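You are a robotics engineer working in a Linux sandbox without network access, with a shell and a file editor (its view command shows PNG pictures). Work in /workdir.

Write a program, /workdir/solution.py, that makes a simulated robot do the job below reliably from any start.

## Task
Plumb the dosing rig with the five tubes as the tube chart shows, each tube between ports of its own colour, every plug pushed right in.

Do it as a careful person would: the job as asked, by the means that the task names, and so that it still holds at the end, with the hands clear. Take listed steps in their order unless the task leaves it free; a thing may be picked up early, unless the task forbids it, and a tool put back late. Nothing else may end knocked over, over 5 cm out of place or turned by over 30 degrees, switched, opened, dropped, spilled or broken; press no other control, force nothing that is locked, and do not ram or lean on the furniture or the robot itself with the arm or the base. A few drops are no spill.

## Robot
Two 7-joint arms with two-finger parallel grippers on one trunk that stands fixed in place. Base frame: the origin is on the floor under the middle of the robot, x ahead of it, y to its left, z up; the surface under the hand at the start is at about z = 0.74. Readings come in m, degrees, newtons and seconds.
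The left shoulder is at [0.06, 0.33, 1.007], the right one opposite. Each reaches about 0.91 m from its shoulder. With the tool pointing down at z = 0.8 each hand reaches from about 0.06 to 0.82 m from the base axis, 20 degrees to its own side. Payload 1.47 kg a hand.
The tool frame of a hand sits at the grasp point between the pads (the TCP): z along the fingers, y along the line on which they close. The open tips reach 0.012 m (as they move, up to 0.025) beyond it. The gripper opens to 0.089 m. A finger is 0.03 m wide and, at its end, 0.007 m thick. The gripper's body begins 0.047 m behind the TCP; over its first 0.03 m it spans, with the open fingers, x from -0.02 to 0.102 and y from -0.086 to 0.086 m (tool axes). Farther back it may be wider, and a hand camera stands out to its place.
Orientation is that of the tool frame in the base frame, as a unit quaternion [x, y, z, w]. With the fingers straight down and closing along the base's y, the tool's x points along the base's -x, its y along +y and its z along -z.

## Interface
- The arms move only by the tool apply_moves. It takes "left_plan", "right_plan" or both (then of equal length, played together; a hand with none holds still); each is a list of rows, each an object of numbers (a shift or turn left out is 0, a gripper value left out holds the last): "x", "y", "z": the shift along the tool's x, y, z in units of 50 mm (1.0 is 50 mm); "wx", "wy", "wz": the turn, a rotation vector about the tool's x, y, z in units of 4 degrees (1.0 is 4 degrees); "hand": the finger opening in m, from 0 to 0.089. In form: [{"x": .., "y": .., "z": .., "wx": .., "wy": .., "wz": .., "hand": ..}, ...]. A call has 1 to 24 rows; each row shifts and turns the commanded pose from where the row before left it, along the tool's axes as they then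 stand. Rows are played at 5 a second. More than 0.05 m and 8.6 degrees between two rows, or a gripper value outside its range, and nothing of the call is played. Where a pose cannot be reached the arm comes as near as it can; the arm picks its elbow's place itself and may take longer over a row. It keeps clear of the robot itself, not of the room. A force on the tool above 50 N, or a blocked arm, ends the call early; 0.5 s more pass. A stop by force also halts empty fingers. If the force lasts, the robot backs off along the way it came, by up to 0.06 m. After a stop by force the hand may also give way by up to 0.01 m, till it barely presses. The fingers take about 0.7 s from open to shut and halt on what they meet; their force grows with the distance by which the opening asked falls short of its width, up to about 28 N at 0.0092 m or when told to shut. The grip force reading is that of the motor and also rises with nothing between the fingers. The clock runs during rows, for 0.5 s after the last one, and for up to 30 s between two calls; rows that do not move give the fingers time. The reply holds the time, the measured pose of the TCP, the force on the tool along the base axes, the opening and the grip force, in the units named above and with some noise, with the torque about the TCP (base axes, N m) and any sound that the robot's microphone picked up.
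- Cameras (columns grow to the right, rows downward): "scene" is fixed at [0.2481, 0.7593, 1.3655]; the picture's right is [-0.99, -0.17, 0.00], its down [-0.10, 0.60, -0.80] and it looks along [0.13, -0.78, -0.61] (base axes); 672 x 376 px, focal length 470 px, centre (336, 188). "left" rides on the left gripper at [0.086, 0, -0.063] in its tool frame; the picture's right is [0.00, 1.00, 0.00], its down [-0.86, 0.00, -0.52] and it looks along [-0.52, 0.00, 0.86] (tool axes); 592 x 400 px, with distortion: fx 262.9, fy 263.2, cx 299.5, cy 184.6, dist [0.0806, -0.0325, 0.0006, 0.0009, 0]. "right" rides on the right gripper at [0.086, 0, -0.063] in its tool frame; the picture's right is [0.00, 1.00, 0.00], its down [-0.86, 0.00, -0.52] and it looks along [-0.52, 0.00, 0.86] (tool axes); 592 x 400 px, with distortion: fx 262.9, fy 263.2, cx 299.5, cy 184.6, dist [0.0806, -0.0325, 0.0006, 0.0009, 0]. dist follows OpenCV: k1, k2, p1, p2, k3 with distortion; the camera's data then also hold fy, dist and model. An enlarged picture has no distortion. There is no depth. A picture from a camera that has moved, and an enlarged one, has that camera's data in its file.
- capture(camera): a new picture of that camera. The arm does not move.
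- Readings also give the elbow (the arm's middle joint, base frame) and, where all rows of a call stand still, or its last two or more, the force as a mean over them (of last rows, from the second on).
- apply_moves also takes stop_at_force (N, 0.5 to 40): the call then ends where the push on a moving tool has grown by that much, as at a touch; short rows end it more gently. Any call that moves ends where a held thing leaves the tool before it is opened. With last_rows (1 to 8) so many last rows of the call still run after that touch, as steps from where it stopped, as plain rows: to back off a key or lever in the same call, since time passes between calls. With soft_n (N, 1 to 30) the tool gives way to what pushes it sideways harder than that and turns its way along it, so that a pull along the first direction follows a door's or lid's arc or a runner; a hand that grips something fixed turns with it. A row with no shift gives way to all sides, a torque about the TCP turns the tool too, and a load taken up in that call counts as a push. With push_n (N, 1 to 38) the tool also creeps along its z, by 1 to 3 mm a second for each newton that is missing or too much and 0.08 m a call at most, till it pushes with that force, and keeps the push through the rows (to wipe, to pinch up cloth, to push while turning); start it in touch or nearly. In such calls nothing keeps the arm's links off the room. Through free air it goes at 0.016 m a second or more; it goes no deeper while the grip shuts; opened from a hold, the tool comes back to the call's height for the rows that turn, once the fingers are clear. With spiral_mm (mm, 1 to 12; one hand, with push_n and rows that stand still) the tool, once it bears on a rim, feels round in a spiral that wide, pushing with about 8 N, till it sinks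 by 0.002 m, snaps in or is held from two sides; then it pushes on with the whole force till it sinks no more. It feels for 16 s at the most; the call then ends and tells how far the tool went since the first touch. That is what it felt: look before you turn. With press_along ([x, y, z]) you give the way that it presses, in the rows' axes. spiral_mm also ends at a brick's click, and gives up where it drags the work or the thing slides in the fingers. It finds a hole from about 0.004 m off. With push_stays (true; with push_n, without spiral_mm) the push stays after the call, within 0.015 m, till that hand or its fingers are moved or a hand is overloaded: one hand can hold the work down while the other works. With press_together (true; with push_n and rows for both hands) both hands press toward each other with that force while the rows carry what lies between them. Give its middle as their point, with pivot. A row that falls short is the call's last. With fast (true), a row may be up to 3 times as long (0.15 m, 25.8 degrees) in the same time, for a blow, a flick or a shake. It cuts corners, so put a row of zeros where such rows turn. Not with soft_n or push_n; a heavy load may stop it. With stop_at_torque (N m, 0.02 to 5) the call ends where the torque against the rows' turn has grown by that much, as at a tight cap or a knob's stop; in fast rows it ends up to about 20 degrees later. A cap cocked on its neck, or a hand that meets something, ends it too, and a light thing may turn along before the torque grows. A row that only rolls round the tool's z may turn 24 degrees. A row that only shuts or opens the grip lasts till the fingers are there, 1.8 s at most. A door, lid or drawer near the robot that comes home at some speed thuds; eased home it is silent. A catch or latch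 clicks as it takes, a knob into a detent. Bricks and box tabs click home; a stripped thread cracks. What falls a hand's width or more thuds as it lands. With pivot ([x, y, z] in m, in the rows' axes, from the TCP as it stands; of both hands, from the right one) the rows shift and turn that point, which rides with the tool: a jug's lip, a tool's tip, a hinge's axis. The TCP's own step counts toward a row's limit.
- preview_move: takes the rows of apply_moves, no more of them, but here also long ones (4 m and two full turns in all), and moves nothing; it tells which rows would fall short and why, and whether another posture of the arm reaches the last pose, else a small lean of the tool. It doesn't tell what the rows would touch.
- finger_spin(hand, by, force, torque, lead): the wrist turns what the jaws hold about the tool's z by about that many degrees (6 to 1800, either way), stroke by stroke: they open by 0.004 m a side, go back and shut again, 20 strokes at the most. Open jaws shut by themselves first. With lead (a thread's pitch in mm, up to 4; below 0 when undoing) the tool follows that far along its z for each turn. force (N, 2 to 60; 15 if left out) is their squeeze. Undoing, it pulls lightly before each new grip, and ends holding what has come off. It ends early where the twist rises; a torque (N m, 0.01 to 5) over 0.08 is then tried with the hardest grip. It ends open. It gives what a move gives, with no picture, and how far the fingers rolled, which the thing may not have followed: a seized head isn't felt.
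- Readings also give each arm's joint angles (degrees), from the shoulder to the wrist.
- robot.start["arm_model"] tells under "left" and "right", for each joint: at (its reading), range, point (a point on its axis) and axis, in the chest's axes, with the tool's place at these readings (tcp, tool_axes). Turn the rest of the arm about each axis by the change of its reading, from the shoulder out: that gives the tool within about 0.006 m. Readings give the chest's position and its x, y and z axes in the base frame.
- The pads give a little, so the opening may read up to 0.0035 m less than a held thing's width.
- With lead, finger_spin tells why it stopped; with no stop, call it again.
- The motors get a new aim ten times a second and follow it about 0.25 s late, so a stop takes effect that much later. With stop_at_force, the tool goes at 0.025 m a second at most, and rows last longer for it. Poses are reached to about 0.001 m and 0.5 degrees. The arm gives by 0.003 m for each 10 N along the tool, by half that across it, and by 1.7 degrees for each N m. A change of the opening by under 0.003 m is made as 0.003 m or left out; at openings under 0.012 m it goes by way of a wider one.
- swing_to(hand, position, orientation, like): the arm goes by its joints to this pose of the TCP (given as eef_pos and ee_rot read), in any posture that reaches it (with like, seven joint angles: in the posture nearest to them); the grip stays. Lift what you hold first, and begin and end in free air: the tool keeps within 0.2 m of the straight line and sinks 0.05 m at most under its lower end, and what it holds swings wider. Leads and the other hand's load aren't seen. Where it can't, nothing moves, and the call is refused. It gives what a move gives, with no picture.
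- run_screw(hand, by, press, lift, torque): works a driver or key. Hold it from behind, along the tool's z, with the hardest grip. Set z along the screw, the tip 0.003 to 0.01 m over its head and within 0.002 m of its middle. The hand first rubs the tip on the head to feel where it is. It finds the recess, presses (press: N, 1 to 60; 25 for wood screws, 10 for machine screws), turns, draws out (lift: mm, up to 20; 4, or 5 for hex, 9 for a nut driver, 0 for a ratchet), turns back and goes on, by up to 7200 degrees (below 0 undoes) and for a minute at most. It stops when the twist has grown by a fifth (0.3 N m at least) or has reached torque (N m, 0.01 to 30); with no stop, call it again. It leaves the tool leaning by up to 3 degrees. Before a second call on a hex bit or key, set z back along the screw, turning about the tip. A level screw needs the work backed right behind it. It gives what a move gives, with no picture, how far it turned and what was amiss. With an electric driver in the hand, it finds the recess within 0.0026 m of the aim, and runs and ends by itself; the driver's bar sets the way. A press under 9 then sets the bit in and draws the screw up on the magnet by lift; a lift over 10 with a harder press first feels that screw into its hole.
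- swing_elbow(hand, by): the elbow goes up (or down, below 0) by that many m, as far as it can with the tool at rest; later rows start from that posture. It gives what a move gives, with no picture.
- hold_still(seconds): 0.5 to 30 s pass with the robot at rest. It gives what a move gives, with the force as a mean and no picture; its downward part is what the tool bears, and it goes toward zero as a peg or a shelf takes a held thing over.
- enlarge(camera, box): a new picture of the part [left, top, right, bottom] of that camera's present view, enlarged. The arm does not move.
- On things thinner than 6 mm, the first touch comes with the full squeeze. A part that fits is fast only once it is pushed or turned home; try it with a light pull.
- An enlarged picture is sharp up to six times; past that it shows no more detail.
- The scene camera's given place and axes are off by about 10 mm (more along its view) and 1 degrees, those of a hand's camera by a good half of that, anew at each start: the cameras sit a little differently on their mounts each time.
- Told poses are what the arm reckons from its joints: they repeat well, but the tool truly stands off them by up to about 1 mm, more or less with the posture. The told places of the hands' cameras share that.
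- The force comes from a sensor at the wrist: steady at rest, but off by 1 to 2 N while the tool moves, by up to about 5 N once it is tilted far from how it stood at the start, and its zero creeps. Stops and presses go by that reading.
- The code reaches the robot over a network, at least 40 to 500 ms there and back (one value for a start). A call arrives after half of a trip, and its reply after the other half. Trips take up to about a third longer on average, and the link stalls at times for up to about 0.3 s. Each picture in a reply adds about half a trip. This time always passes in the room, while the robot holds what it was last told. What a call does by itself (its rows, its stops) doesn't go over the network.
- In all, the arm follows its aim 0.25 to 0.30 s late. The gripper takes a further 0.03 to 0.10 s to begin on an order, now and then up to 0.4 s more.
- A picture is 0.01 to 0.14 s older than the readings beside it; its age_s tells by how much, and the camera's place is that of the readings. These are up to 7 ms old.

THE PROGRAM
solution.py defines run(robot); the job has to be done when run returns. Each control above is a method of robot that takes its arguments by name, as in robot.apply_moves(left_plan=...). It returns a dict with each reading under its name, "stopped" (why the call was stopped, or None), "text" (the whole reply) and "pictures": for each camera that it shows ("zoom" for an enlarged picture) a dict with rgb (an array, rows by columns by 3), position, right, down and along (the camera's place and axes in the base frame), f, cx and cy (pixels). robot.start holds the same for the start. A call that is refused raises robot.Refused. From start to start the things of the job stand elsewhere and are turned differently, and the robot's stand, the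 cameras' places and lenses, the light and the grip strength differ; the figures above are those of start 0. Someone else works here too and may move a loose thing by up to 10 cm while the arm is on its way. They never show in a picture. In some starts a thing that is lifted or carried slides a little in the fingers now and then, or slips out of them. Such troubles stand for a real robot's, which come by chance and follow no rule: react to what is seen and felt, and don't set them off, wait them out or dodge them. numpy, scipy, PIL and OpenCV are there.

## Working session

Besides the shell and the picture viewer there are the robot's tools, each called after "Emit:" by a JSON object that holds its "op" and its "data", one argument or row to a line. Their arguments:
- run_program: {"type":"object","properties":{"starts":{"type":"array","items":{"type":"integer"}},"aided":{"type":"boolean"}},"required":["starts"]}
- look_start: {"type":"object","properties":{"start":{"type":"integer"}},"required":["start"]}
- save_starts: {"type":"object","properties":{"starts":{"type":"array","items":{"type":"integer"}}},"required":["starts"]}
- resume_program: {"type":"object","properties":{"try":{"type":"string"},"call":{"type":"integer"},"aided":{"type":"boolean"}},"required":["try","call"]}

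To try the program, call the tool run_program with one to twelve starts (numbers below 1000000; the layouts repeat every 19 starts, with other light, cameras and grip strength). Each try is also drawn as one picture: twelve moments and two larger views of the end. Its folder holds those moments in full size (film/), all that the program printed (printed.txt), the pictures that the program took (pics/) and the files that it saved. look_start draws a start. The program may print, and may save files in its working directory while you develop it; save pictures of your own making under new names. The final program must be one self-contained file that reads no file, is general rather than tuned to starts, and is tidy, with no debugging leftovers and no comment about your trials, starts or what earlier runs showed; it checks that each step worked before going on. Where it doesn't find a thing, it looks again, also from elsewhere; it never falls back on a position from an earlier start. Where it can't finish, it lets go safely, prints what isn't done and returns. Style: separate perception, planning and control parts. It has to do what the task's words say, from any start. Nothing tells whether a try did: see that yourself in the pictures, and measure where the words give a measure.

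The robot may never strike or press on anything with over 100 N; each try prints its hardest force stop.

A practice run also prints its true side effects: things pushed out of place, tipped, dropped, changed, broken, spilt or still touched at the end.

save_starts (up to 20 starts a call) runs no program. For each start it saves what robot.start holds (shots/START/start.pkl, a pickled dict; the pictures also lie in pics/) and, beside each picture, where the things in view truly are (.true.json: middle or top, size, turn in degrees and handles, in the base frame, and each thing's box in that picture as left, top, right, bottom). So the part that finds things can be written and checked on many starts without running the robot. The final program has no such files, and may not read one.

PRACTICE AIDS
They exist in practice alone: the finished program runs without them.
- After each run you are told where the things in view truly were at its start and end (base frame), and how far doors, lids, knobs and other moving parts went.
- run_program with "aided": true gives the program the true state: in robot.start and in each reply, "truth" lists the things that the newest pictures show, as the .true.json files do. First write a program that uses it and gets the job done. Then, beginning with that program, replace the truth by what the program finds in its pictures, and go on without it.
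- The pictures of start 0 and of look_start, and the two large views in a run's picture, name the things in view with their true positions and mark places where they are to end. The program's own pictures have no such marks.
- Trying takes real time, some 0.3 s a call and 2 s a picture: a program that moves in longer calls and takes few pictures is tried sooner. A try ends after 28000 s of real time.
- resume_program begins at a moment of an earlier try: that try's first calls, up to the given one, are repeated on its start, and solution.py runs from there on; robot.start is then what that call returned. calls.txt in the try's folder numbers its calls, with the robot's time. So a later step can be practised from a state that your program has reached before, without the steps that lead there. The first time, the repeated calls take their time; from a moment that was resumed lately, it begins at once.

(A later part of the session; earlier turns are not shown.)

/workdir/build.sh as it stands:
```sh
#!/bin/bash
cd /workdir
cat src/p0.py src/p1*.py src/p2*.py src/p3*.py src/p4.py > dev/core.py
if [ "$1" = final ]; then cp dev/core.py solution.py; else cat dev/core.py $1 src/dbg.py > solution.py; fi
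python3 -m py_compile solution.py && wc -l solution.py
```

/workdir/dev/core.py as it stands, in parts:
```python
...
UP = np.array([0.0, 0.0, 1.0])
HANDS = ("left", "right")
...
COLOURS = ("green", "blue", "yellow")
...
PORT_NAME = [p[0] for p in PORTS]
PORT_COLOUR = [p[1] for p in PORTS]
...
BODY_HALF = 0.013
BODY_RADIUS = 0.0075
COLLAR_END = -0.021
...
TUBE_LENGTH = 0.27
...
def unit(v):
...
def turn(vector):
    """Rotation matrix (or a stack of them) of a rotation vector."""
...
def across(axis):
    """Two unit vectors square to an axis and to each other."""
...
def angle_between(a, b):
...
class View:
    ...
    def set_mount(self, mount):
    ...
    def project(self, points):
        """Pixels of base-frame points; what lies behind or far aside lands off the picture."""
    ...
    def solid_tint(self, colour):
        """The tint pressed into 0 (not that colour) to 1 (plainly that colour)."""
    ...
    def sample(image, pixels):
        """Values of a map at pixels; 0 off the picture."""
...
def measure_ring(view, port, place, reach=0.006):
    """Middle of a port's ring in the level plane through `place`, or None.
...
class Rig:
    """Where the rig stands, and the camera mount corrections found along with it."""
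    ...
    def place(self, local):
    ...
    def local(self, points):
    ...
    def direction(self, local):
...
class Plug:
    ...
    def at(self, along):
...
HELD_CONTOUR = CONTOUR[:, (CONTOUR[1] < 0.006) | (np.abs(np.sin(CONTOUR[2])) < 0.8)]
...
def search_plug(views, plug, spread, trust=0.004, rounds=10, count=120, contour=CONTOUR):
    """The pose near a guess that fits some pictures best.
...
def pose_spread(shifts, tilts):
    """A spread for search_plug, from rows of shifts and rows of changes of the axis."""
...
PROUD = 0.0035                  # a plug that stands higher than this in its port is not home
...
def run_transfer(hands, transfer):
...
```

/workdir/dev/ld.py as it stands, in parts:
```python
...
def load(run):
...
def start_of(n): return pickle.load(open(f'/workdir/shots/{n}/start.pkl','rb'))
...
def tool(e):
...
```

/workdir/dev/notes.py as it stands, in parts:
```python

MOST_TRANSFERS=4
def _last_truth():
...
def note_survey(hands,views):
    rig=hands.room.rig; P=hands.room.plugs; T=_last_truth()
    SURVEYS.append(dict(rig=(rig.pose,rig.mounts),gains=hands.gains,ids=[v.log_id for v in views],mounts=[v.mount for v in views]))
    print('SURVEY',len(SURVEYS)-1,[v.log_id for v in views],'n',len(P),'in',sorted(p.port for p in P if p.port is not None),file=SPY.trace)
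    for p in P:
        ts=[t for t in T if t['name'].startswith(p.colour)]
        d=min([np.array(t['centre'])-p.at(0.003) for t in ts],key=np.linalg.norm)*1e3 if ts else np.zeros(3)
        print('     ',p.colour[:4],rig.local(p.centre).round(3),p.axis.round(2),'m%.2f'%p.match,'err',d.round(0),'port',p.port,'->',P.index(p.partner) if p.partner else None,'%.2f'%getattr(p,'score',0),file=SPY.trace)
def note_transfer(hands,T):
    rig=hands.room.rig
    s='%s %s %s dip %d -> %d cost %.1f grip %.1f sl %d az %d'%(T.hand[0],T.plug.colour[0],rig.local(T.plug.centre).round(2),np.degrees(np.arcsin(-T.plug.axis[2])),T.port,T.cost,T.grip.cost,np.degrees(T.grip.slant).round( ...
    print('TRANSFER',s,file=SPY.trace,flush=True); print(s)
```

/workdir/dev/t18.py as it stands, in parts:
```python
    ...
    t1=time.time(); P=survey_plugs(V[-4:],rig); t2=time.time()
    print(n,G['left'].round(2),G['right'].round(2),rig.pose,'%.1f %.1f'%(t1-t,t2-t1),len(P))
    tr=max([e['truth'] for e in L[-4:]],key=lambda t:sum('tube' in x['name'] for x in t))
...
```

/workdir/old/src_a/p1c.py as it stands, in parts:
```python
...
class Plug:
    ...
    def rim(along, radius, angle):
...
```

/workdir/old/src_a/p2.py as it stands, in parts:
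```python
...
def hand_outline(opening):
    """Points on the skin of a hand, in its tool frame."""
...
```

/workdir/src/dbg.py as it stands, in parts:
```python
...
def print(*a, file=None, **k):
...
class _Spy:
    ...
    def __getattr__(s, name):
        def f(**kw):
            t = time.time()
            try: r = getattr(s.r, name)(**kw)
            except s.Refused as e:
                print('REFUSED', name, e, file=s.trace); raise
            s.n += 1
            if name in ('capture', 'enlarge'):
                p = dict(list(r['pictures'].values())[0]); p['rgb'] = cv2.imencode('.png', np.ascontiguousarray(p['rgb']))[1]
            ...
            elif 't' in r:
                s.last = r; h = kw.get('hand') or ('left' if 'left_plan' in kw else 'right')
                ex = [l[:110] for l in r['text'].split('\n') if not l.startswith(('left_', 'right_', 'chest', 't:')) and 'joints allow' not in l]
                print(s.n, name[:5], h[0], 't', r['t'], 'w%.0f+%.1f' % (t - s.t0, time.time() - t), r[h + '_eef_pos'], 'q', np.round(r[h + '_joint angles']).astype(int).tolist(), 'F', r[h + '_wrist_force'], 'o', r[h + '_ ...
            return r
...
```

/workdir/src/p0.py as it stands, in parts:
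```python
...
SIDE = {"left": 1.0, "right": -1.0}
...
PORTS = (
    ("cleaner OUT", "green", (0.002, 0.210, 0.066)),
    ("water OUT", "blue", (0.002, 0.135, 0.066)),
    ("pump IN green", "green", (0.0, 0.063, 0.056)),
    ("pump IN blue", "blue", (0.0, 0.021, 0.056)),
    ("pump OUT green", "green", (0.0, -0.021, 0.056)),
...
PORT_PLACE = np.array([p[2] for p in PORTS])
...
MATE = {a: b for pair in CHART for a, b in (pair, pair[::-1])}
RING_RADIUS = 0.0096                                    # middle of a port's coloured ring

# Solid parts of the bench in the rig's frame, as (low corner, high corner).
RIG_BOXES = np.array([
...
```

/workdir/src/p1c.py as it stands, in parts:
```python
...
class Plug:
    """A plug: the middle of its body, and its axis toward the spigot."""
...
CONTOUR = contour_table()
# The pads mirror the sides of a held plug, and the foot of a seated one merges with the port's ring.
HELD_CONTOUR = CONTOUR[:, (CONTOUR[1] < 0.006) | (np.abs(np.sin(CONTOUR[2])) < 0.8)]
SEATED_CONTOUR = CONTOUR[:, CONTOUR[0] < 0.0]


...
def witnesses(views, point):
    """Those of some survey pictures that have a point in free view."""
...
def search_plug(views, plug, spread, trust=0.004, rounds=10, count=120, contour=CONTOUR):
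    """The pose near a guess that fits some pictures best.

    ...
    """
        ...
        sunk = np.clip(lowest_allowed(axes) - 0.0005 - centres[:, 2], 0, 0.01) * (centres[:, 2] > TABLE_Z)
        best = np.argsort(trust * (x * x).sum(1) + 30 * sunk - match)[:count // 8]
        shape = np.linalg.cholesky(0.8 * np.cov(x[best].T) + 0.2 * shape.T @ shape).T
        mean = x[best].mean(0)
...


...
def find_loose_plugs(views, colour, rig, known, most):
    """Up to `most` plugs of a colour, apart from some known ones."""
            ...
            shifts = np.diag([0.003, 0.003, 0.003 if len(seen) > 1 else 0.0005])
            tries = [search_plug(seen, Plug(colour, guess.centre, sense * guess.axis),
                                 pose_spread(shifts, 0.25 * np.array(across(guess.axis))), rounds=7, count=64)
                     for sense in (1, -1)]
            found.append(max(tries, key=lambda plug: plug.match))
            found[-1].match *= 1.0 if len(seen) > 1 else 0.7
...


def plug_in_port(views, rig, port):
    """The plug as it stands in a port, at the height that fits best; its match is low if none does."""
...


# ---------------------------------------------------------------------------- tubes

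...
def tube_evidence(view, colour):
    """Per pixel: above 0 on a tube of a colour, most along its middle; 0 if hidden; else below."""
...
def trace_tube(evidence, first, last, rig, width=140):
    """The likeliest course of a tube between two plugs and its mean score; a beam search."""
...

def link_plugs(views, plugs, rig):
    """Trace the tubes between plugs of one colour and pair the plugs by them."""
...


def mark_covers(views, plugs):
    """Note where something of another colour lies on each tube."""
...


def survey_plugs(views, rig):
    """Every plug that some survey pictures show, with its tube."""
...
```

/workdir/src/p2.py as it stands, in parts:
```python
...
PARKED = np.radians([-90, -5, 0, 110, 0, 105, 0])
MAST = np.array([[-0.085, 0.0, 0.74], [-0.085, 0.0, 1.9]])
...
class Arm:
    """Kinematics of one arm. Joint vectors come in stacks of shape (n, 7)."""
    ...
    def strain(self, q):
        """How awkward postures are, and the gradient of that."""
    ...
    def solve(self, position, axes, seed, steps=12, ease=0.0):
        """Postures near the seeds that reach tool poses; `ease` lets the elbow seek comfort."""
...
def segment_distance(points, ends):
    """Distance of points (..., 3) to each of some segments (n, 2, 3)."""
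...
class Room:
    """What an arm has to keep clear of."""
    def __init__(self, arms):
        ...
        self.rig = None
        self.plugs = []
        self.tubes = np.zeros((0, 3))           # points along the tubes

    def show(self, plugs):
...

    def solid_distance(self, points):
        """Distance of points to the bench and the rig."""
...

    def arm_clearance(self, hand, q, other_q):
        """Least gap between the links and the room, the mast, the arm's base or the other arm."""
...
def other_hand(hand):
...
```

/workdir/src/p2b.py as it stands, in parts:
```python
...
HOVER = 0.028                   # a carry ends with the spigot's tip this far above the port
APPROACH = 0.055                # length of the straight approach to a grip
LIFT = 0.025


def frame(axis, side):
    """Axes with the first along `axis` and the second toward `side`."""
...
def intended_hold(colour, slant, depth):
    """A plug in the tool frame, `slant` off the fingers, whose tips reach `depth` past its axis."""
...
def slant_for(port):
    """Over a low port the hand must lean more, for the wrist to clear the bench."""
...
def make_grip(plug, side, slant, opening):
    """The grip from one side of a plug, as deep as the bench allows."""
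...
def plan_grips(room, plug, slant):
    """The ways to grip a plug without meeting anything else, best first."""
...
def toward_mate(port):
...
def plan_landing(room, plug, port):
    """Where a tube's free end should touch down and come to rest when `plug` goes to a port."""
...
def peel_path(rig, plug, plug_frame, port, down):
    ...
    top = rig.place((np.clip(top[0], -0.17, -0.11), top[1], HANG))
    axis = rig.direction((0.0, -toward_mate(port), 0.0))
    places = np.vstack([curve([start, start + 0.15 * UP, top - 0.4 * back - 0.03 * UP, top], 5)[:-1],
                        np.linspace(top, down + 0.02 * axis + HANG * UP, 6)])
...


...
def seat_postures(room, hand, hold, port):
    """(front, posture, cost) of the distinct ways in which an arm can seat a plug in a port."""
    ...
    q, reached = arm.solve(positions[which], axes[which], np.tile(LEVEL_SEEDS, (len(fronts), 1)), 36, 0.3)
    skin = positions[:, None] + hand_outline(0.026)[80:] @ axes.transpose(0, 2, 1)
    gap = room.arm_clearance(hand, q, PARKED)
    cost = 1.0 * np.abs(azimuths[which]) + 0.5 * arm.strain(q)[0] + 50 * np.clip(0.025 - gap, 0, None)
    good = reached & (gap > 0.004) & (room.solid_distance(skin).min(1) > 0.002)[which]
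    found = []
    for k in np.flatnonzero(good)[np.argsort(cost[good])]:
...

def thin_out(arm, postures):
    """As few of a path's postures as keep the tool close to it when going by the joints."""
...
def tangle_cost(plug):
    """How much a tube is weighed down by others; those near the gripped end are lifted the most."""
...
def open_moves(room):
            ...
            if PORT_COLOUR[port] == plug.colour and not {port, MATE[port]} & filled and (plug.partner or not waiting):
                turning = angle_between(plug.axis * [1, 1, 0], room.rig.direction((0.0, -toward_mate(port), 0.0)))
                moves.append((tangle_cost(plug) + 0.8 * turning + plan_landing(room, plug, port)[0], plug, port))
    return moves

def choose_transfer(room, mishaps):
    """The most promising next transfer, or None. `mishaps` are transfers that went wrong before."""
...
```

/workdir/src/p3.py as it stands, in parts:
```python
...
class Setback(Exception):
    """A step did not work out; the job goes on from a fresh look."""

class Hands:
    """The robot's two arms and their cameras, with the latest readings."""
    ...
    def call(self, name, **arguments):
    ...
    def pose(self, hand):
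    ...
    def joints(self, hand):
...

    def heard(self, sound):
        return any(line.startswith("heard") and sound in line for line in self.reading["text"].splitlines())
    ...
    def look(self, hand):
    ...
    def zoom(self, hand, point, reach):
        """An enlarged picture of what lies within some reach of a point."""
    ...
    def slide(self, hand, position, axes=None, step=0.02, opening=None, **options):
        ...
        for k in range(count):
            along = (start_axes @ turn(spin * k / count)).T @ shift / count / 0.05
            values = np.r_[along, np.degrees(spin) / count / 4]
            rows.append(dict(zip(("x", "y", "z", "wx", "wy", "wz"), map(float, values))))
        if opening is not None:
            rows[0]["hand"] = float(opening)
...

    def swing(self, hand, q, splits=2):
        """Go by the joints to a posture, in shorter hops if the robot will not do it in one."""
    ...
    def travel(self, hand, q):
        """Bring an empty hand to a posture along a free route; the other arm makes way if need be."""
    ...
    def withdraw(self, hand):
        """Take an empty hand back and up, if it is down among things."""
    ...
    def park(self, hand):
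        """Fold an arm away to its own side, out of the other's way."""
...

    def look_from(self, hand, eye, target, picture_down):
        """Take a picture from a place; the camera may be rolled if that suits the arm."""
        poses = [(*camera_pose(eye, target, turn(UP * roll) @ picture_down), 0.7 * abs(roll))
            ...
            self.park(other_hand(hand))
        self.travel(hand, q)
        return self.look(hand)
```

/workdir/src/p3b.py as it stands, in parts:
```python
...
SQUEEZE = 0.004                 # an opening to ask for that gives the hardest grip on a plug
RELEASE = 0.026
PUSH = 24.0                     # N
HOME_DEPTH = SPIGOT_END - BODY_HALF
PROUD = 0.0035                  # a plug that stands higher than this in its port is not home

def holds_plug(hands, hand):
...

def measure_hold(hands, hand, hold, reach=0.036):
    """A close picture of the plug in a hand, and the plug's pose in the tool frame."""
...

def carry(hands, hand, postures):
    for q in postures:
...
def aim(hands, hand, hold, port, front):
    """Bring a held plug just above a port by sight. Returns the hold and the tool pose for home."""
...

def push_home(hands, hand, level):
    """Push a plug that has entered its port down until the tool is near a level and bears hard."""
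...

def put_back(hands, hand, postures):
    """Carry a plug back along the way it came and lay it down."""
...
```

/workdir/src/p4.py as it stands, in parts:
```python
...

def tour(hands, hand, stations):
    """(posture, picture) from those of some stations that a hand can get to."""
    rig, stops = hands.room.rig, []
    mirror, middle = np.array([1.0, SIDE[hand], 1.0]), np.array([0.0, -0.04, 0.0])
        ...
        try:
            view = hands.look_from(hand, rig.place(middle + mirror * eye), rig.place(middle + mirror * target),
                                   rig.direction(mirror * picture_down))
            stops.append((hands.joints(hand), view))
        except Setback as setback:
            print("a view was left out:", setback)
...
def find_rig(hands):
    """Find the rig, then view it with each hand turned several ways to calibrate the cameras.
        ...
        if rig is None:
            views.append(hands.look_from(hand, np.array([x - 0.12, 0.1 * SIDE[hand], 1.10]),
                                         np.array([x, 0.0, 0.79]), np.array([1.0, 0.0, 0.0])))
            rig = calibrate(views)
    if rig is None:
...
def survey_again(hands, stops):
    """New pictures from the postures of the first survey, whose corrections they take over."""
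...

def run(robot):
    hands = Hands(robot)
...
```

```bash
cd /workdir/dev; cat > t22.py <<'E'
from t21 import *
tilts=[]
for n in (0,1,3,7):
    L=load('019_start%d'%n)
    for r in rows:
        if r[0]==n:
            t=min([t for t in L[r[1]]['truth'] if 'tube plug' in t['name']],key=lambda t:np.linalg.norm(t['centre']-r[7])); tilts.append(t['tilt'])
tilts=np.array(tilts); print(tilts)
def test(name,c,v_=0):
    out=[]
    for (n,i,v,g,R,ring,port,ts),tt in zip(rows,tilts):
        x,y,z=R.T
        sp=pose_spread([0.0025*x,0.0008*y,0.002*z],[0.07*np.cross(y,g.axis),0.004*y])
        r=search_plug([v],g,sp,rounds=14,count=200,contour=c)
        d=(r.at(0.003)-ts-(0 if ring is None else ring-port))@R*1e3
        out.append([*d,np.degrees((r.axis-g.axis)@np.cross(y,g.axis)),r.match,np.degrees(angle_between(r.axis,-UP))-tt])
        if v_: print(n,i,np.round(out[-1],1),tt,np.degrees(g.axis@unit(z*[1,1,0])).round(1),np.degrees(g.axis@y).round(1),np.degrees(y[2]).round(1))
    out=np.array(out); print(name,out.mean(0).round(2),out.std(0).round(2),out[:,4].min().round(2))
for sb,sc in ((1,1),(0.97,1),(0.94,1),(1,0.95),(0.97,0.95),(0.94,0.95),(1,1.05),(0.94,1.05)):
    c=HELD_CONTOUR.copy(); c[1]*=np.where(c[1]>0.006,sb,np.where(c[1]>0.003,sc,1)); test((sb,sc),c,(sb,sc)==(0.97,0.95))
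E
python3 t22.py
```

```text
[1 1 1 2 1 2 1 0 1 1 1 1 3 3 2 7 3 1 4 1 1 4 0 1 2 2 1 3 1 2]
(1, 1) [-1.89  0.05  1.77 -1.26  0.6   0.18] [0.58 0.59 0.83 0.74 0.04 0.69] 0.53
(0.97, 1) [-1.06  0.05  0.99 -1.09  0.61  0.11] [0.77 0.6  0.98 0.74 0.05 0.63] 0.51
(0.94, 1) [-0.29  0.05  0.3  -0.89  0.6   0.18] [0.97 0.61 1.21 1.06 0.06 0.69] 0.47
(1, 0.95) [-0.46  0.05  0.43 -0.36  0.55  0.18] [1.09 0.62 0.96 1.18 0.05 0.82] 0.43
0 16 [-0.  -0.6 -0.2  0.1  0.6 -0.6] 1 -0.2 -0.0 -0.2
0 17 [-0.6 -0.4 -0.6  0.6  0.6  0.3] 1 0.7 -0.0 0.2
0 25 [ 0.9 -0.7 -0.4 -0.   0.6 -0.8] 1 -0.2 -0.0 0.1
0 26 [ 1.1  0.1 -1.2 -0.3  0.6 -0.1] 2 1.7 -0.0 1.5
0 34 [-3.9 -1.   3.4 -1.   0.4  0. ] 1 0.0 -0.0 -0.2
0 35 [-2.1 -0.6  0.7 -0.6  0.5 -1. ] 2 0.4 -0.0 -0.8
0 43 [ 0.5 -0.5 -0.4 -1.4  0.6  0.4] 1 0.1 -0.0 0.2
1 17 [ 0.5  0.4 -1.   0.1  0.6  0.3] 0 0.2 -0.0 -0.1
1 18 [-0.   0.2 -1.5 -0.7  0.5 -0.1] 1 1.1 0.0 0.7
1 26 [ 0.7  0.6 -0.6 -0.2  0.6 -0.5] 1 -0.1 0.0 -0.1
1 27 [ 0.5  0.9  0.2 -0.1  0.6  1.1] 1 1.7 -0.0 1.1
1 35 [ 0.9  0.4 -1.2 -0.2  0.6 -0.9] 1 0.2 -0.0 -0.1
1 36 [ 1.   0.3 -1.6 -0.1  0.6 -0.4] 3 0.2 0.0 -2.6
1 37 [ 1.1  0.8 -1.5 -0.5  0.6  0.2] 3 0.4 0.0 -3.1
1 38 [ 0.7  0.4 -1.7 -0.   0.6  0.3] 2 -0.1 0.0 -2.2
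1 39 [ 0.6  0.3 -0.9  0.   0.6 -0.2] 7 -4.0 -0.0 5.4
1 40 [ 0.5  1.1 -1.1 -0.1  0.6 -0.2] 3 0.3 0.0 -2.6
1 47 [-0.2  1.1 -0.4  1.3  0.6  0.3] 1 -0.1 -0.0 -0.2
1 48 [ 0.7  0.5 -0.4  0.7  0.6  0.2] 4 1.3 0.0 3.8
3 18 [ 0.5 -1.   0.2 -0.3  0.6 -0.4] 1 -0.1 0.0 0.3
3 25 [ 0.6 -0.4 -0.2 -0.5  0.6 -0.4] 1 -0.1 -0.0 0.1
3 26 [-0.2 -0.6  0.3 -0.5  0.6 -0.3] 4 3.0 -0.0 -2.7
3 33 [ 0.3 -0.7 -0.2 -1.4  0.5  1.3] 0 0.1 0.0 -0.1
3 40 [ 0.4 -0.8 -0.3 -0.8  0.6 -0.2] 1 0.0 0.0 -0.2
7 16 [ 0.4  0.6  0.9 -1.5  0.6 -0.3] 2 -0.2 0.0 -0.1
7 17 [ 0.  -0.1  1.3 -0.7  0.5  0.3] 2 2.9 -0.0 -0.6
7 25 [ 1.3  0.7  0.2 -0.3  0.6 -0.5] 1 -0.0 -0.0 0.2
7 26 [ 1.2  0.3 -0.3 -0.3  0.6  0.4] 3 2.1 -0.0 -3.0
7 40 [0.5 0.4 0.5 1.1 0.5 0.2] 1 0.1 0.0 0.2
7 41 [-0.1 -0.5  1.1  1.3  0.5  0.3] 2 -0.4 -0.0 -2.4
(0.97, 0.95) [ 0.26  0.05 -0.22 -0.21  0.58 -0.04] [1.   0.63 1.03 0.7  0.05 0.52] 0.4
(0.94, 0.95) [ 1.15  0.07 -1.05 -0.04  0.6  -0.08] [1.2  0.63 1.14 0.72 0.07 0.5 ] 0.36
(1, 1.05) [-3.3   0.06  3.06 -2.15  0.59  0.7 ] [0.68 0.57 0.88 0.82 0.06 1.02] 0.46
(0.94, 1.05) [-1.85  0.04  1.73 -1.77  0.53  0.64] [1.03 0.61 1.32 1.28 0.06 1.03] 0.41
```

```bash
cd /workdir; python3 - <<'E'
p='src/p1c.py'; s=open(p).read()
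s=s.replace('''HELD_CONTOUR = CONTOUR[:, (CONTOUR[1] < 0.006) | (np.abs(np.sin(CONTOUR[2])) < 0.8)]
''','''HELD_CONTOUR = CONTOUR[:, (CONTOUR[1] < 0.006) | (np.abs(np.sin(CONTOUR[2])) < 0.8)]
HELD_CONTOUR[1] *= 0.97                                 # in the fingers' shade the colour ends a little sooner
''')
a=s.index('def plug_in_port'); b=s.index('# ---------------------------------------------------------------------------- tubes')
s=s[:a]+'''def port_cover(views, rig, port):
    """How much of the blank disc in a port's ring has its colour: near 1 with a plug in it, else near 0."""
    angles = np.linspace(0, 2 * np.pi, 24, endpoint=False)
    circle = rig.port(port) + 0.0056 * np.c_[np.cos(angles), np.sin(angles), np.zeros(24)]
    shares = []
    for view in witnesses(views, rig.port(port)):
        tints = {colour: view.sample(view.solid_tint(colour), view.project(circle)) for colour in COLOURS}
        own, other = tints.pop(PORT_COLOUR[port]).mean(), np.max(list(tints.values()), 0).mean()
        if other < 0.6:
            shares.append(own / max(own, 1 - other))
    return shares


def seated_plug(rig, port):
    return Plug(PORT_COLOUR[port], rig.port(port) + BODY_HALF * UP, -UP, 1.0, port)


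def measure_gap(view, rig, port):
    """How far a close picture shows a plug standing out of its port, or None if it shows no plug."""
    home = seated_plug(rig, port)
    ring = measure_ring(view, port, rig.port(port), 0.003)
    home.centre = home.centre + (0.0 if ring is None else ring - rig.port(port))
    aside = unit(np.cross(UP, view.position - home.centre))
    spread = pose_spread([0.003 * UP, 0.0006 * aside], [0.02 * aside])
    plug = search_plug([view], Plug(home.colour, home.centre + 0.003 * UP, -UP), spread, contour=SEATED_CONTOUR)
    return float(plug.centre[2] - home.centre[2]), plug.match, ring is not None


'''+s[b:]
open(p,'w').write(s)
E
./build.sh dev/notes.py; cd dev; cat > t23.py <<'E'
from ld import *
def surveys(run):
    L=load(run); S=pickle.load(open(f'/workdir/runs/{run}/surveys.pkl','rb')); rig=Rig(*S[0]['rig']); out=[]
    for s in S:
        V=[view(L[i]) for i in s['ids']]
        for v,m in zip(V,s['mounts']): v.set_mount(m)
        T={tuple(np.round(t['centre'],2)):t for i in s['ids'] for t in L[i]['truth'] or [] if 'tube plug' in t['name']}
        out.append((V,list(T.values())))
    return L,rig,out
if __name__=='__main__':
  for n in (0,1,3,7):
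    L,rig,S=surveys('019_start%d'%n); emp=[]
    for V,T in S[1:]:
        for port in range(10):
            sh=port_cover(V,rig,port)
            if any(np.linalg.norm(t['centre']-rig.port(port))<0.02 for t in T): print(n,port,'FULL',np.round(sh,2))
            elif max(sh,default=1)>0.25: print(n,port,'empty',np.round(sh,2))
    for i,e in enumerate(L):
        if e['box'] and 0.024<e['read'][e['cam']+'_opening']<0.028:
            p,R=tool(e); port=min(range(10),key=lambda k:np.linalg.norm(rig.port(k)-p-0.05*R[:,2]))
            t=min([t for t in e['truth'] if 'tube plug' in t['name']],key=lambda t:np.linalg.norm(t['centre']-rig.port(port)))
            print('  gap',n,i,port,np.round(measure_gap(view(e),rig,port),4),round(t['centre'][2]-rig.port(port)[2]-0.010,4))
E
python3 t23.py
```

```text
1697 solution.py
0 4 FULL [0.67 0.58 0.84]
0 6 empty [0.35 0.   0.   0.36]
0 4 FULL [0.75 0.82 0.57]
0 5 FULL [0.67 0.58 0.74 0.57]
0 6 empty [0.45 0.   0.1  0.  ]
0 7 empty [0.41 0.   0.38 0.12]
0 4 FULL [0.64 0.6  0.8 ]
0 5 FULL [0.68 0.59 0.56 0.68]
0 6 empty [0.62 0.   0.   0.46]
0 7 FULL [0.87 0.39 0.58 0.7 ]
  gap 0 18 4 [0.0047 0.6315 1.    ] 0.005
  gap 0 27 5 [0.005  0.5855 1.    ] 0.006
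  gap 0 32 9 [0.003 0.    0.   ] -0.075
  gap 0 33 8 [0.003 0.    0.   ] -0.035
  gap 0 36 7 [0.0041 0.6826 1.    ] 0.006
1 5 empty [0.06 0.14 0.39]
1 7 FULL [0.67 0.54 0.71]
1 4 FULL [0.77 0.53 0.68]
1 5 empty [0.35 0.13 0.16]
1 6 empty [0.43 0.   0.59]
1 7 FULL [0.73 0.76 0.83]
1 4 FULL [0.61 0.44 0.7 ]
1 6 empty [0.61 0.   0.43]
1 7 FULL [0.89 1.   0.68]
  gap 1 19 7 [0.0053 0.6448 1.    ] 0.007
  gap 1 28 4 [0.0047 0.6275 1.    ] 0.005
  gap 1 49 0 [-0.0003  0.5738  0.    ] -0.0
7 0 FULL [1.   0.89]
7 2 empty [0.   0.   0.36 0.  ]
7 0 FULL [0.89 1.  ]
7 1 empty [0.41 0.08 0.1 ]
7 2 empty [0.   0.41 0.   0.  ]
7 3 FULL [0.54 0.57 0.53 0.61]
7 0 FULL [0.91 1.  ]
7 1 empty [0.46 0.09 0.1 ]
7 2 empty [0.   0.42 0.   0.  ]
7 3 FULL [0.51 0.57 0.55 0.5 ]
  gap 7 18 0 [-0.0013  0.633   0.    ] -0.0
  gap 7 27 3 [0.0059 0.5811 1.    ] 0.006
  gap 7 42 7 [-0.0003  0.6407  0.    ] 0.0
```

```bash
cd /workdir; python3 - <<'E'
p='src/p1c.py'; s=open(p).read()
s=s.replace('''        best = np.argsort(trust * (x * x).sum(1) + 30 * sunk - match)[:count // 8]
''','''        rearing = np.clip(axes[:, 2] - 0.25, 0, None)
        best = np.argsort(trust * (x * x).sum(1) + 30 * sunk + 0.5 * rearing - match)[:count // 8]
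''')
s=s.replace('''            tries = [search_plug(seen, Plug(colour, guess.centre, sense * guess.axis),
                                 pose_spread(shifts, 0.25 * np.array(across(guess.axis))), rounds=7, count=64)
                     for sense in (1, -1)]
''','''            tries = [search_plug(seen, Plug(colour, guess.centre, axis),
                                 pose_spread(shifts, 0.25 * np.array(across(axis))), rounds=7, count=64)
                     for axis in (guess.axis, guess.axis * [-1, -1, 1])]
''')
a=s.index('def port_cover'); b=s.index('# ---------------------------------------------------------------------------- tubes')
s=s[:a]+'''def shows_filled(views, rig, port):
    """Whether the blank disc in a port's ring has the plug's colour from every side."""
    angles = np.linspace(0, 2 * np.pi, 24, endpoint=False)
    circle = rig.port(port) + 0.0056 * np.c_[np.cos(angles), np.sin(angles), np.zeros(24)]
    shares = []
    for view in witnesses(views, rig.port(port)):
        tints = {colour: view.sample(view.solid_tint(colour), view.project(circle)) for colour in COLOURS}
        own, other = tints.pop(PORT_COLOUR[port]).mean(), np.max(list(tints.values()), 0).mean()
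        if other < 0.6:
            shares.append(own / max(own, 1 - other))
    return min(shares, default=0.0) > 0.27


def seated_plug(rig, port, gap=0.0):
    return Plug(PORT_COLOUR[port], rig.port(port) + (BODY_HALF + gap) * UP, -UP, 1.0, port)


def measure_gap(view, rig, port):
    """How far a close picture shows a plug standing out of its port, or None if it shows no plug."""
    aside = unit(np.cross(UP, view.position - rig.port(port)))
    plug = search_plug([view], seated_plug(rig, port, 0.003), pose_spread([0.003 * UP, 0.001 * aside], [0.02 * aside]),
                       contour=SEATED_CONTOUR)
    return float(plug.centre[2] - seated_plug(rig, port).centre[2]) if plug.match > 0.3 else None


def measure_held(view, guess, axes):
    """A plug between the pads of a hand with some tool axes; it may have slid along them."""
    x, y, z = axes.T
    fits = [search_plug([view], guess, pose_spread([slide * x, 0.0008 * y, slide * z],
                                                   [tilt * np.cross(y, guess.axis), 0.004 * y]),
                        trust=0.01, rounds=14, count=200, contour=HELD_CONTOUR)
            for slide, tilt in ((0.002, 0.03), (0.005, 0.15))]
    return fits[1] if fits[1].match > fits[0].match + 0.04 else fits[0]


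'''+s[b:]
a=s.index('def link_plugs'); b=s.index('def mark_covers')
s=s[:a]+'''def link_plugs(views, plugs, rig, complete):
    """Trace the tubes between plugs of one colour and pair the plugs by them.

    If the plugs are `complete`, a tube that is hard to trace still joins the two that are left.
    """
    evidence = [(view, tube_evidence(view, plugs[0].colour)) for view in views]
    links = []
    for first, last in itertools.combinations(plugs, 2):
        if np.linalg.norm(first.at(COLLAR_END) - last.at(COLLAR_END)) < TUBE_LENGTH + 0.01:
            links.append((first, last, *trace_tube(evidence, first, last, rig)))
    choices = [[]] + [[link] for link in links]
    choices += [pair for pair in itertools.combinations(links, 2) if len({*pair[0][:2], *pair[1][:2]}) == 4]
    for first, last, tube, score in max(choices, key=lambda c: sum(link[3] + 0.5 * complete for link in c)):
        first.partner, first.tube = last, tube
        last.partner, last.tube = first, tube[::-1]
        first.score = last.score = score
    return links


'''+s[b:]
a=s.index('def survey_plugs')
s=s[:a]+'''def survey_plugs(views, rig, gaps):
    """Every plug that some survey pictures show, with its tube. `gaps` tells the filled ports."""
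    plugs = []
    for colour in COLOURS:
        count = PORT_COLOUR.count(colour)
        found = [seated_plug(rig, port, gap) for port, gap in gaps.items() if PORT_COLOUR[port] == colour]
        if len(found) < count:
            found += find_loose_plugs(views, colour, rig, found, count - len(found))
        if found:
            link_plugs(views, found, rig, len(found) == count)
        plugs += found
    mark_covers(views, plugs)
    return plugs
'''
open(p,'w').write(s)

p='src/p2b.py'; s=open(p).read()
s=s.replace('''    skin = positions[:, None] + hand_outline(0.026)[80:] @ axes.transpose(0, 2, 1)
    gap = room.arm_clearance(hand, q, PARKED)
    cost = 1.0 * np.abs(azimuths[which]) + 0.5 * arm.strain(q)[0] + 50 * np.clip(0.025 - gap, 0, None)
    good = reached & (gap > 0.004) & (room.solid_distance(skin).min(1) > 0.002)[which]
''','''    skin = positions[:, None] + hand_outline(RELEASE) @ axes.transpose(0, 2, 1)
    beside = segment_distance(skin, room.standing(but=port)).min((1, 2)) - BODY_RADIUS
    gap = room.arm_clearance(hand, q, PARKED)
    cost = (0.5 * arm.strain(q)[0] + 50 * np.clip(0.025 - gap, 0, None)
            + (np.abs(azimuths) + 200 * np.clip(0.009 - beside, 0, None))[which])
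    good = reached & (gap > 0.004) & ((room.solid_distance(skin[:, 80:]).min(1) > 0.002) & (beside > 0.003))[which]
''')
s=s.replace('''LIFT = 0.025
''','''LIFT = 0.025
RELEASE = 0.026                 # opening with which the fingers leave a seated plug
''')
s=s.replace('''def thin_out(''','''def plan_press(room, port):
    """(hand, posture to approach from, grip) for taking hold of a plug that stands in a port, or None."""
    plug = next(plug for plug in room.plugs if plug.port == port)
    options = []
    for hand in HANDS:
        for front, q, cost in seat_postures(room, hand, intended_hold(plug.colour, slant_for(port), 0.009), port):
            grip = make_grip(plug, front, slant_for(port), RELEASE)
            start = grip.position - APPROACH * grip.axes[:, 2] + LIFT * UP
            posture, reached = room.arms[hand].solve(start[None], grip.axes[None], q[None], 15, 0.15)
            if reached[0] and room.arm_clearance(hand, posture, PARKED)[0] > 0.004:
                options.append((cost + 0.5 * room.arms[hand].strain(posture)[0][0], hand, posture[0], grip))
    return min(options, key=lambda option: option[0])[1:] if options else None


def thin_out(''')
open(p,'w').write(s)

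p='src/p2.py'; s=open(p).read()
s=s.replace('''    def solid_distance(self, points):''','''    def standing(self, but):
        """The plugs in the ports, but for one port, as segments that take in the tube's stiff start."""
        return np.array([MAST] + [plug.at([COLLAR_END - 0.01, BODY_HALF]) for plug in self.plugs
                                  if plug.port not in (None, but)])

    def solid_distance(self, points):''')
open(p,'w').write(s)

p='src/p3.py'; s=open(p).read()
s=s.replace('''    def heard(self, sound):''','''    def load(self, hand):
        """Force and torque on the tool, as two rows."""
        return np.array([self.force(hand), self.reading[hand + "_ft_torque"]], float)

    def heard(self, sound):''')
s=s.replace('''            along = (start_axes @ turn(spin * k / count)).T @ shift / count / 0.05
            values = np.r_[along, np.degrees(spin) / count / 4]
            rows.append(dict(zip(("x", "y", "z", "wx", "wy", "wz"), map(float, values))))
''','''            rows.append(plan_row((start_axes @ turn(spin * k / count)).T @ shift / count, spin / count))
''')
s=s.replace('''    def swing(self, hand, q, splits=2):''','''    def nudge(self, hand, shift, spin, pivot):
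        """Shift the commanded pose and turn it about a point, then rest so that the load reads true."""
        position, axes = self.pose(hand)
        self.call("apply_moves", **{hand + "_plan": [plan_row(shift @ axes, spin @ axes), {}, {}]},
                  pivot=((pivot - position) @ axes).tolist())

    def swing(self, hand, q, splits=2):''')
s=s.replace('''class Hands:''','''def plan_row(shift, spin):
    """The row of apply_moves for a shift and a rotation vector in the tool's axes."""
    return dict(zip(("x", "y", "z", "wx", "wy", "wz"), map(float, np.r_[shift / 0.05, np.degrees(spin) / 4])))


class Hands:''')
open(p,'w').write(s)

p='src/p3b.py'; s=open(p).read()
s=s.replace('''RELEASE = 0.026
PUSH = 24.0                     # N
''','''HARDEST_PUSH = 34.0             # N
''').replace("PROUD = 0.0035 ","PROUD = 0.0025 ")
a=s.index('def measure_hold'); b=s.index('def carry(')
s=s[:a]+'''def measure_hold(hands, hand, hold):
    """A close picture of the plug in a hand, and the plug's pose in the tool frame."""
    position, axes = hands.pose(hand)
    guess = Plug(hold.colour, position + axes @ hold.centre, axes @ hold.axis)
    view = hands.zoom(hand, guess.at(0.012), 0.036)
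    plug = measure_held(view, guess, axes)
    if plug.match < 0.33:
        raise Setback(f"the {hold.colour} plug does not show between the fingers")
    return view, Plug(hold.colour, (plug.centre - position) @ axes, plug.axis @ axes, plug.match)


'''+s[b:]
a=s.index('def push_home'); b=s.index('def put_back')
s=s[:a]+'''def free_load(hands, hand):
    """What the wrist reads while the hand touches nothing."""
    hands.call("hold_still", seconds=0.5)
    return hands.load(hand)


def push_home(hands, hand, port, tare):
    """Push a plug that has entered its port until it snaps in or the force is spent.

    Side forces and bending would wedge the spigot in its bore, so the hand yields to both.
    """
    bore = hands.room.rig.port(port) - 0.003 * UP
    level = np.array([1.0, 1.0, 0.0])
    for _ in range(16):
        force, torque = hands.load(hand) - tare
        if hands.heard("snap") or force[2] > HARDEST_PUSH:
            return
        bending = torque + np.cross(hands.pose(hand)[0] - bore, force)
        hands.nudge(hand, 0.0003 * force * level - (0.004 if force[2] < 4 else 0.002) * UP,
                    np.clip(0.07 * bending * level, -0.02, 0.02), bore)


def insert(hands, hand, hold, port, front):
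    """Put a held plug into a port, feeling for the hole if the spigot meets the rim."""
    for spiral in (5, 7, 9):
        hold, (home, axes) = aim(hands, hand, hold, port, front)
        tare = free_load(hands, hand)
        hands.slide(hand, home + (HOME_DEPTH - 0.005) * UP, axes, step=0.002, stop_at_force=2.5)
        down = hands.pose(hand)[1].T @ -UP
        hands.call("apply_moves", **{hand + "_plan": [{}] * 3}, push_n=10, spiral_mm=spiral, press_along=down.tolist())
        position = hands.pose(hand)[0]
        if not holds_plug(hands, hand):
            raise Setback("the plug slipped out of the fingers")
        if position[2] - home[2] < HOME_DEPTH - 0.004:
            push_home(hands, hand, port, tare)
            return
        hands.slide(hand, position + (HOVER - 0.004) * UP, step=0.01)
    raise Setback(f"the plug did not find its way into {PORT_NAME[port]}")


def check_port(hands, hand, port):
    """Note from a close picture whether a plug stands in a port, and how far out."""
    rig, gaps = hands.room.rig, hands.room.gaps
    gap = measure_gap(hands.zoom(hand, rig.port(port) + 0.018 * UP, 0.036), rig, port)
    gaps.pop(port, None)
    if gap is not None:
        gaps[port] = gap
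    print("   gap", port, gap)


def let_go(hands, hand, port):
    """Leave a plug in its port and check from close by that it is home."""
    hands.grip(hand, RELEASE)
    position, axes = hands.pose(hand)
    hands.slide(hand, position - 0.03 * axes[:, 2] + 0.003 * UP, step=0.01)
    check_port(hands, hand, port)


def press_again(hands, port):
    """Take a fresh hold of a plug that stands out of its port and push it home."""
    press = plan_press(hands.room, port)
    if press is None:
        raise Setback(f"neither hand gets at the plug in {PORT_NAME[port]}")
    hand, start, grip = press
    hands.park(other_hand(hand))
    hands.grip(hand, grip.opening)
    hands.travel(hand, start)
    try:
        hands.slide(hand, grip.position - 0.03 * grip.axes[:, 2], grip.axes)
        if hands.slide(hand, grip.position, grip.axes, step=0.004, stop_at_force=5):
            raise Setback(f"the fingers met something beside {PORT_NAME[port]}")
        tare = free_load(hands, hand)
        hands.grip(hand, SQUEEZE)
        if holds_plug(hands, hand):
            push_home(hands, hand, port, tare)
    finally:
        let_go(hands, hand, port)
        hands.withdraw(hand)


'''+s[b:]
open(p,'w').write(s)
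p='src/p2.py'; s=open(p).read()
s=s.replace('''        self.plugs = []
''','''        self.gaps = {}                          # for each filled port, how far its plug stands out
        self.plugs = []
''')
open(p,'w').write(s)
E
./build.sh dev/notes.py; cd dev; cat > t24.py <<'E'
from t23 import *
def state(n,k,run='019_start%d'):
    L,rig,S=surveys(run%n); V,T=S[k]
    gaps={p:0.0 for p in range(10) if shows_filled(V,rig,p)}
    st=start_of(n); room=Room({h:Arm(st,h) for h in HANDS}); room.rig=rig; room.show(survey_plugs(V,rig,gaps)); return room,V,T,gaps
if __name__=='__main__':
  for n,k in ((0,1),(0,3),(1,1),(1,2),(7,1),(7,2)):
    t=time.time(); room,V,T,gaps=state(n,k); rig=room.rig; P=room.plugs; t1=time.time()
    print(n,k,list(gaps),len(P))
    for p in P:
        if p.port is None and p.partner and p.partner.port is None: continue
        d=min([np.array(t['centre'])-p.at(0.003) for t in T],key=np.linalg.norm)*1e3
        print('     ',p.colour[:4],rig.local(p.centre).round(3),p.axis.round(2),'m%.2f'%p.match,'err',d.round(0),'port',p.port,'->',P.index(p.partner) if p.partner else None,'%.2f'%getattr(p,'score',0), len(plan_grips(room,p,slant_for(0))) if p.port is None else '')
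    T=choose_transfer(room,[])
    print('   %s %s %s dip %d -> %d cost %.1f grip %.1f sl %d az %d'%(T.hand[0],T.plug.colour[0],rig.local(T.plug.centre).round(2),np.degrees(np.arcsin(-T.plug.axis[2])),T.port,T.cost,T.grip.cost,np.degrees(T.grip.slant).round(),np.degrees(np.arcsin(T.front[1])).round()),'%.1f %.1f'%(t1-t,time.time()-t1),[ (lambda r:r and r[0])(plan_press(room,p)) for p in gaps])
E
python3 t24.py
```

```text
1786 solution.py
0 1 [4] 10
      gree [ 0.    -0.021  0.069] [-0. -0. -1.] m1.00 err [ 0. -0.  5.] port 4 -> 3 0.67 
      gree [-0.053 -0.212  0.017] [-0.6  -0.56 -0.57] m0.58 err [ 1. -0. -1.] port None -> 0 0.67 6
   l g [-0.05 -0.21  0.02] dip 34 -> 6 cost 0.6 grip 0.1 sl 80 az -12 2.2 1.2 ['right']
0 3 [4, 5, 7] 10
      gree [ 0.    -0.021  0.069] [-0. -0. -1.] m1.00 err [ 0. -0.  5.] port 4 -> 3 0.66 
      gree [-0.062 -0.228  0.013] [-0.61 -0.69 -0.39] m0.60 err [1. 0. 0.] port None -> 0 0.66 4
      blue [-0.    -0.063  0.069] [-0. -0. -1.] m1.00 err [0. 1. 6.] port 5 -> 5 0.33 
      blue [ 0.014 -0.16   0.053] [-0. -0. -1.] m1.00 err [-1. -0.  6.] port 7 -> 4 0.33 
   l g [-0.06 -0.23  0.01] dip 23 -> 6 cost 1.3 grip 0.0 sl 80 az -12 2.4 1.2 ['right', 'right', 'left']
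1 1 [7] 10
      blue [ 0.014 -0.16   0.053] [-0. -0. -1.] m1.00 err [-0.  0.  7.] port 7 -> 7 0.42 
      blue [-0.086  0.037  0.021] [-0.48  0.64 -0.59] m0.47 err [-0. -1.  1.] port None -> 4 0.42 10
   l b [-0.09  0.04  0.02] dip 36 -> 5 cost 0.6 grip 0.2 sl 84 az 0 2.4 1.2 ['left']
1 2 [4, 7] 10
      gree [ 0.    -0.021  0.069] [-0. -0. -1.] m1.00 err [0. 0. 5.] port 4 -> 3 0.58 
      gree [-0.042 -0.234  0.02 ] [-0.58 -0.7  -0.42] m0.43 err [ 4.  2. -2.] port None -> 0 0.58 5
      blue [ 0.014 -0.16   0.053] [-0. -0. -1.] m1.00 err [-0.  0.  7.] port 7 -> 7 0.44 
      blue [-0.09   0.042  0.016] [-0.65  0.57 -0.5 ] m0.50 err [ 1.  0. -1.] port None -> 4 0.44 6
   l b [-0.09  0.04  0.02] dip 30 -> 5 cost 2.8 grip 1.4 sl 84 az 0 2.9 1.3 ['left', 'left']
7 1 [0] 10
      gree [0.002 0.21  0.079] [-0. -0. -1.] m1.00 err [-1. -1. -0.] port 0 -> 3 0.49 
      gree [-0.052  0.009  0.021] [-0.32 -0.6  -0.73] m0.55 err [ 0.  1. -0.] port None -> 0 0.49 0
   l b [-0.26 -0.25  0.01] dip -4 -> 3 cost 1.5 grip 0.3 sl 84 az -50 2.0 3.6 ['right']
7 2 [0, 3] 10
      gree [0.002 0.21  0.079] [-0. -0. -1.] m1.00 err [-1. -1. -0.] port 0 -> 3 0.49 
      gree [-0.052  0.009  0.021] [-0.31 -0.6  -0.74] m0.56 err [-1.  0. -0.] port None -> 0 0.49 0
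      blue [0.    0.021 0.069] [-0. -0. -1.] m1.00 err [-1. -1.  6.] port 3 -> 7 0.32 
      blue [-0.078  0.184  0.022] [-0.64  0.2  -0.74] m0.40 err [-0. -1.  1.] port None -> 4 0.32 13
   r b [-0.08  0.18  0.02] dip 47 -> 1 cost 1.2 grip 0.0 sl 84 az 0 2.2 3.1 ['right', 'right']
```

```bash
cd /workdir; python3 - <<'E'
p='src/p1c.py'; s=open(p).read()
a=s.index('def measure_gap'); b=s.index('def measure_held')
s=s[:a]+'''def measure_gap(view, rig, port):
    """How far a close picture shows a plug standing out of its port, or None if it shows no plug.

    The near half of the port's ring, which the plug leaves in view, serves as the reference.
    """
    toward = unit((view.position - rig.port(port)) * [1, 1, 0])
    spokes = turn(np.outer(np.linspace(-1.4, 1.4, 15), UP)) @ toward
    steps = np.linspace(-0.005, 0.005, 35)
    shifts = np.array([(x, y, 0.0) for x in steps for y in steps])
    edge = sum(np.sign(-d) * view.sample(view.solid_tint(PORT_COLOUR[port]),
                                         view.project(rig.port(port) + shifts[:, None] + (RING_EDGE + d) * spokes))
               for d in (-0.0012, -0.0005, 0.0005, 0.0012))
    home = seated_plug(rig, port).centre + shifts[np.argmax(edge.sum(1))]
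    aside = np.cross(UP, toward)
    plug = search_plug([view], Plug(PORT_COLOUR[port], home + 0.003 * UP, -UP),
                       pose_spread([0.003 * UP, 0.0006 * aside], [0.02 * aside]), contour=SEATED_CONTOUR)
    return float(plug.centre[2] - home[2]) if plug.match > 0.3 else None


'''+s[b:]
open(p,'w').write(s)
p='src/p0.py'; s=open(p).read()
s=s.replace('''coloured ring
''','''coloured ring
RING_EDGE = 0.0108                                      # its outer edge
''',1)
open(p,'w').write(s)

p='src/p3.py'; s=open(p).read()
s=s.replace('''    def look_from(self, hand, eye, target, picture_down):
        """Take a picture from a place; the camera may be rolled if that suits the arm."""''','''    def point_camera(self, hand, eye, target, picture_down):
        """Bring a hand's camera to a place; it may be rolled if that suits the arm."""''')
s=s.replace('''        self.travel(hand, q)
        return self.look(hand)
''','''        self.travel(hand, q)
''')
open(p,'w').write(s)

p='src/p2b.py'; s=open(p).read()
s=s.replace('''    axis = rig.direction((0.0, -toward_mate(port), 0.0))
''','''    axis = unit((rig.port(port) - down) * [1, 1, 0])
''')
s=s.replace('''                turning = angle_between(plug.axis * [1, 1, 0], room.rig.direction((0.0, -toward_mate(port), 0.0)))
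                moves.append((tangle_cost(plug) + 0.8 * turning + plan_landing(room, plug, port)[0], plug, port))
''','''                crowding, down, _ = plan_landing(room, plug, port)
                turning = angle_between(plug.axis * [1, 1, 0], (room.rig.port(port) - down) * [1, 1, 0])
                moves.append((tangle_cost(plug) + 0.8 * turning + crowding, plug, port))
''')
open(p,'w').write(s)

p='src/p4.py'; s=open(p).read()
s=s.replace('''            view = hands.look_from(hand, rig.place(middle + mirror * eye), rig.place(middle + mirror * target),
                                   rig.direction(mirror * picture_down))
            stops.append((hands.joints(hand), view))
''','''            hands.point_camera(hand, rig.place(middle + mirror * eye), rig.place(middle + mirror * target),
                               rig.direction(mirror * picture_down))
            stops.append((hands.joints(hand), hands.look(hand)))
''')
s=s.replace('''            views.append(hands.look_from(hand, np.array([x - 0.12, 0.1 * SIDE[hand], 1.10]),
                                         np.array([x, 0.0, 0.79]), np.array([1.0, 0.0, 0.0])))
''','''            hands.point_camera(hand, np.array([x - 0.12, 0.1 * SIDE[hand], 1.10]), np.array([x, 0.0, 0.79]),
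                               np.array([1.0, 0.0, 0.0]))
            views.append(hands.look(hand))
''')
s=s.replace('''

def tour(''','''PORT_GROUPS = (("left", (0, 1, 2)), ("left", (3, 4, 5)), ("right", (6, 7, 8, 9)))


def tour(''')
a=s.index('def run(robot)')
s=s[:a]+'''def inspect(hands, ports):
    """Look closely at some ports from the front."""
    rig = hands.room.rig
    for hand, group in PORT_GROUPS:
        if set(group) & set(ports):
            middle = PORT_PLACE[list(group)].mean(0)
            hands.point_camera(hand, rig.place(middle + (-0.22, 0.0, 0.16)), rig.place(middle + (-0.02, 0.0, 0.0)),
                               rig.direction((1.0, 0.0, 0.0)))
            for port in sorted(set(group) & set(ports)):
                check_port(hands, hand, port)


def run(robot):
    hands = Hands(robot)
    room, mishaps = hands.room, []
    stops = find_rig(hands)
    views = [view for _, view in stops]
    for _ in range(MOST_TRANSFERS):
        doubtful = [port for port in range(len(PORTS)) if shows_filled(views, room.rig, port) != (port in room.gaps)]
        room.show(survey_plugs(views, room.rig, room.gaps))
        if doubtful or len(room.gaps) == len(PORTS):
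            print("inspect", doubtful)
            inspect(hands, doubtful if len(room.gaps) < len(PORTS) else range(len(PORTS)))
            room.show(survey_plugs(views, room.rig, room.gaps))
        note_survey(hands, views)
        proud = [port for port, gap in room.gaps.items() if gap > PROUD]
        if proud:
            print("press", proud)
            try:
                press_again(hands, proud[0])
            except Setback as setback:
                print("setback:", setback)
        else:
            transfer = choose_transfer(room, mishaps)
            if transfer is None:
                break
            note_transfer(hands, transfer)
            try:
                run_transfer(hands, transfer)
            except Setback as setback:
                print("setback:", setback)
                mishaps.append(transfer)
                hands.grip(transfer.hand, 0.034)
            hands.withdraw(transfer.hand)
        views = survey_again(hands, stops)
    for hand in HANDS:
        hands.park(hand)
    print("gaps", {p: round(g * 1000, 1) for p, g in sorted(room.gaps.items())})
'''
open(p,'w').write(s)
E
sed -i 's/MOST_TRANSFERS=4/MOST_TRANSFERS=15/' dev/notes.py
python3 - <<'E'
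p='/workdir/dev/notes.py'; s=open(p).read()
s=s.replace("ids=[v.log_id","gaps=dict(hands.room.gaps),ids=[v.log_id")
s=s.replace("print('TRANSFER',s,file=SPY.trace,flush=True); print(s)","print('TRANSFER',s,file=SPY.trace,flush=True)")
open(p,'w').write(s)
p='/workdir/src/dbg.py'; s=open(p).read()
s=s.replace("'F', r[h + '_wrist_force'],","'F', r[h + '_wrist_force'], *(['M', r[h + '_ft_torque']] if 'pivot' in kw or name == 'hold_still' else []),")
s=s.replace("h = kw.get('hand') or ('left' if 'left_plan' in kw else 'right')","h = s.h = kw.get('hand') or ('left' if 'left_plan' in kw else 'right' if 'right_plan' in kw else s.h)")
s=s.replace("l[:110]","l.replace('the force on the tool changed by as much as was asked; the commanded pose now', 'touch').replace('tool went since the first touch', '')[:70]")
open(p,'w').write(s)
E
./build.sh dev/notes.py; cd dev; sed -i 's/np.round(measure_gap(view(e),rig,port),4)/measure_gap(view(e),rig,port)/; /sh=port_cover/,/elif max/d' t23.py; sed -i '/for V,T in S\[1:\]:/,/for port in range(10):/d' t23.py; python3 t23.py; python3 t24.py | grep dip
```

```text
1826 solution.py
  gap 0 18 4 0.004860902253051913 0.005
  gap 0 27 5 0.005412549323413396 0.006
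  gap 0 32 9 None -0.075
  gap 0 33 8 None -0.035
  gap 0 36 7 0.004519523999281461 0.006
  gap 1 19 7 0.005585827240355945 0.007
  gap 1 28 4 0.004932181307619521 0.005
  gap 1 49 0 3.072612310650591e-05 -0.0
  gap 7 18 0 0.00014177751655242155 -0.0
  gap 7 27 3 0.006283169037248015 0.006
  gap 7 42 7 0.0004996266894148338 0.0
   l g [-0.05 -0.21  0.02] dip 34 -> 6 cost 0.6 grip 0.1 sl 80 az -12 3.8 2.1 ['right']
   l g [-0.06 -0.23  0.01] dip 23 -> 6 cost 1.3 grip 0.0 sl 80 az -12 4.3 2.0 ['right', 'right', 'left']
   l b [-0.09  0.04  0.02] dip 36 -> 5 cost 0.6 grip 0.2 sl 84 az 0 2.6 1.3 ['left']
   l b [-0.09  0.04  0.02] dip 30 -> 5 cost 2.8 grip 1.4 sl 84 az 0 2.7 1.3 ['left', 'left']
   l b [-0.26 -0.25  0.01] dip -4 -> 3 cost 2.1 grip 0.3 sl 84 az -36 2.0 4.1 ['right']
   r b [-0.08  0.18  0.02] dip 47 -> 1 cost 1.2 grip 0.0 sl 84 az 0 2.1 2.8 ['right', 'right']
```

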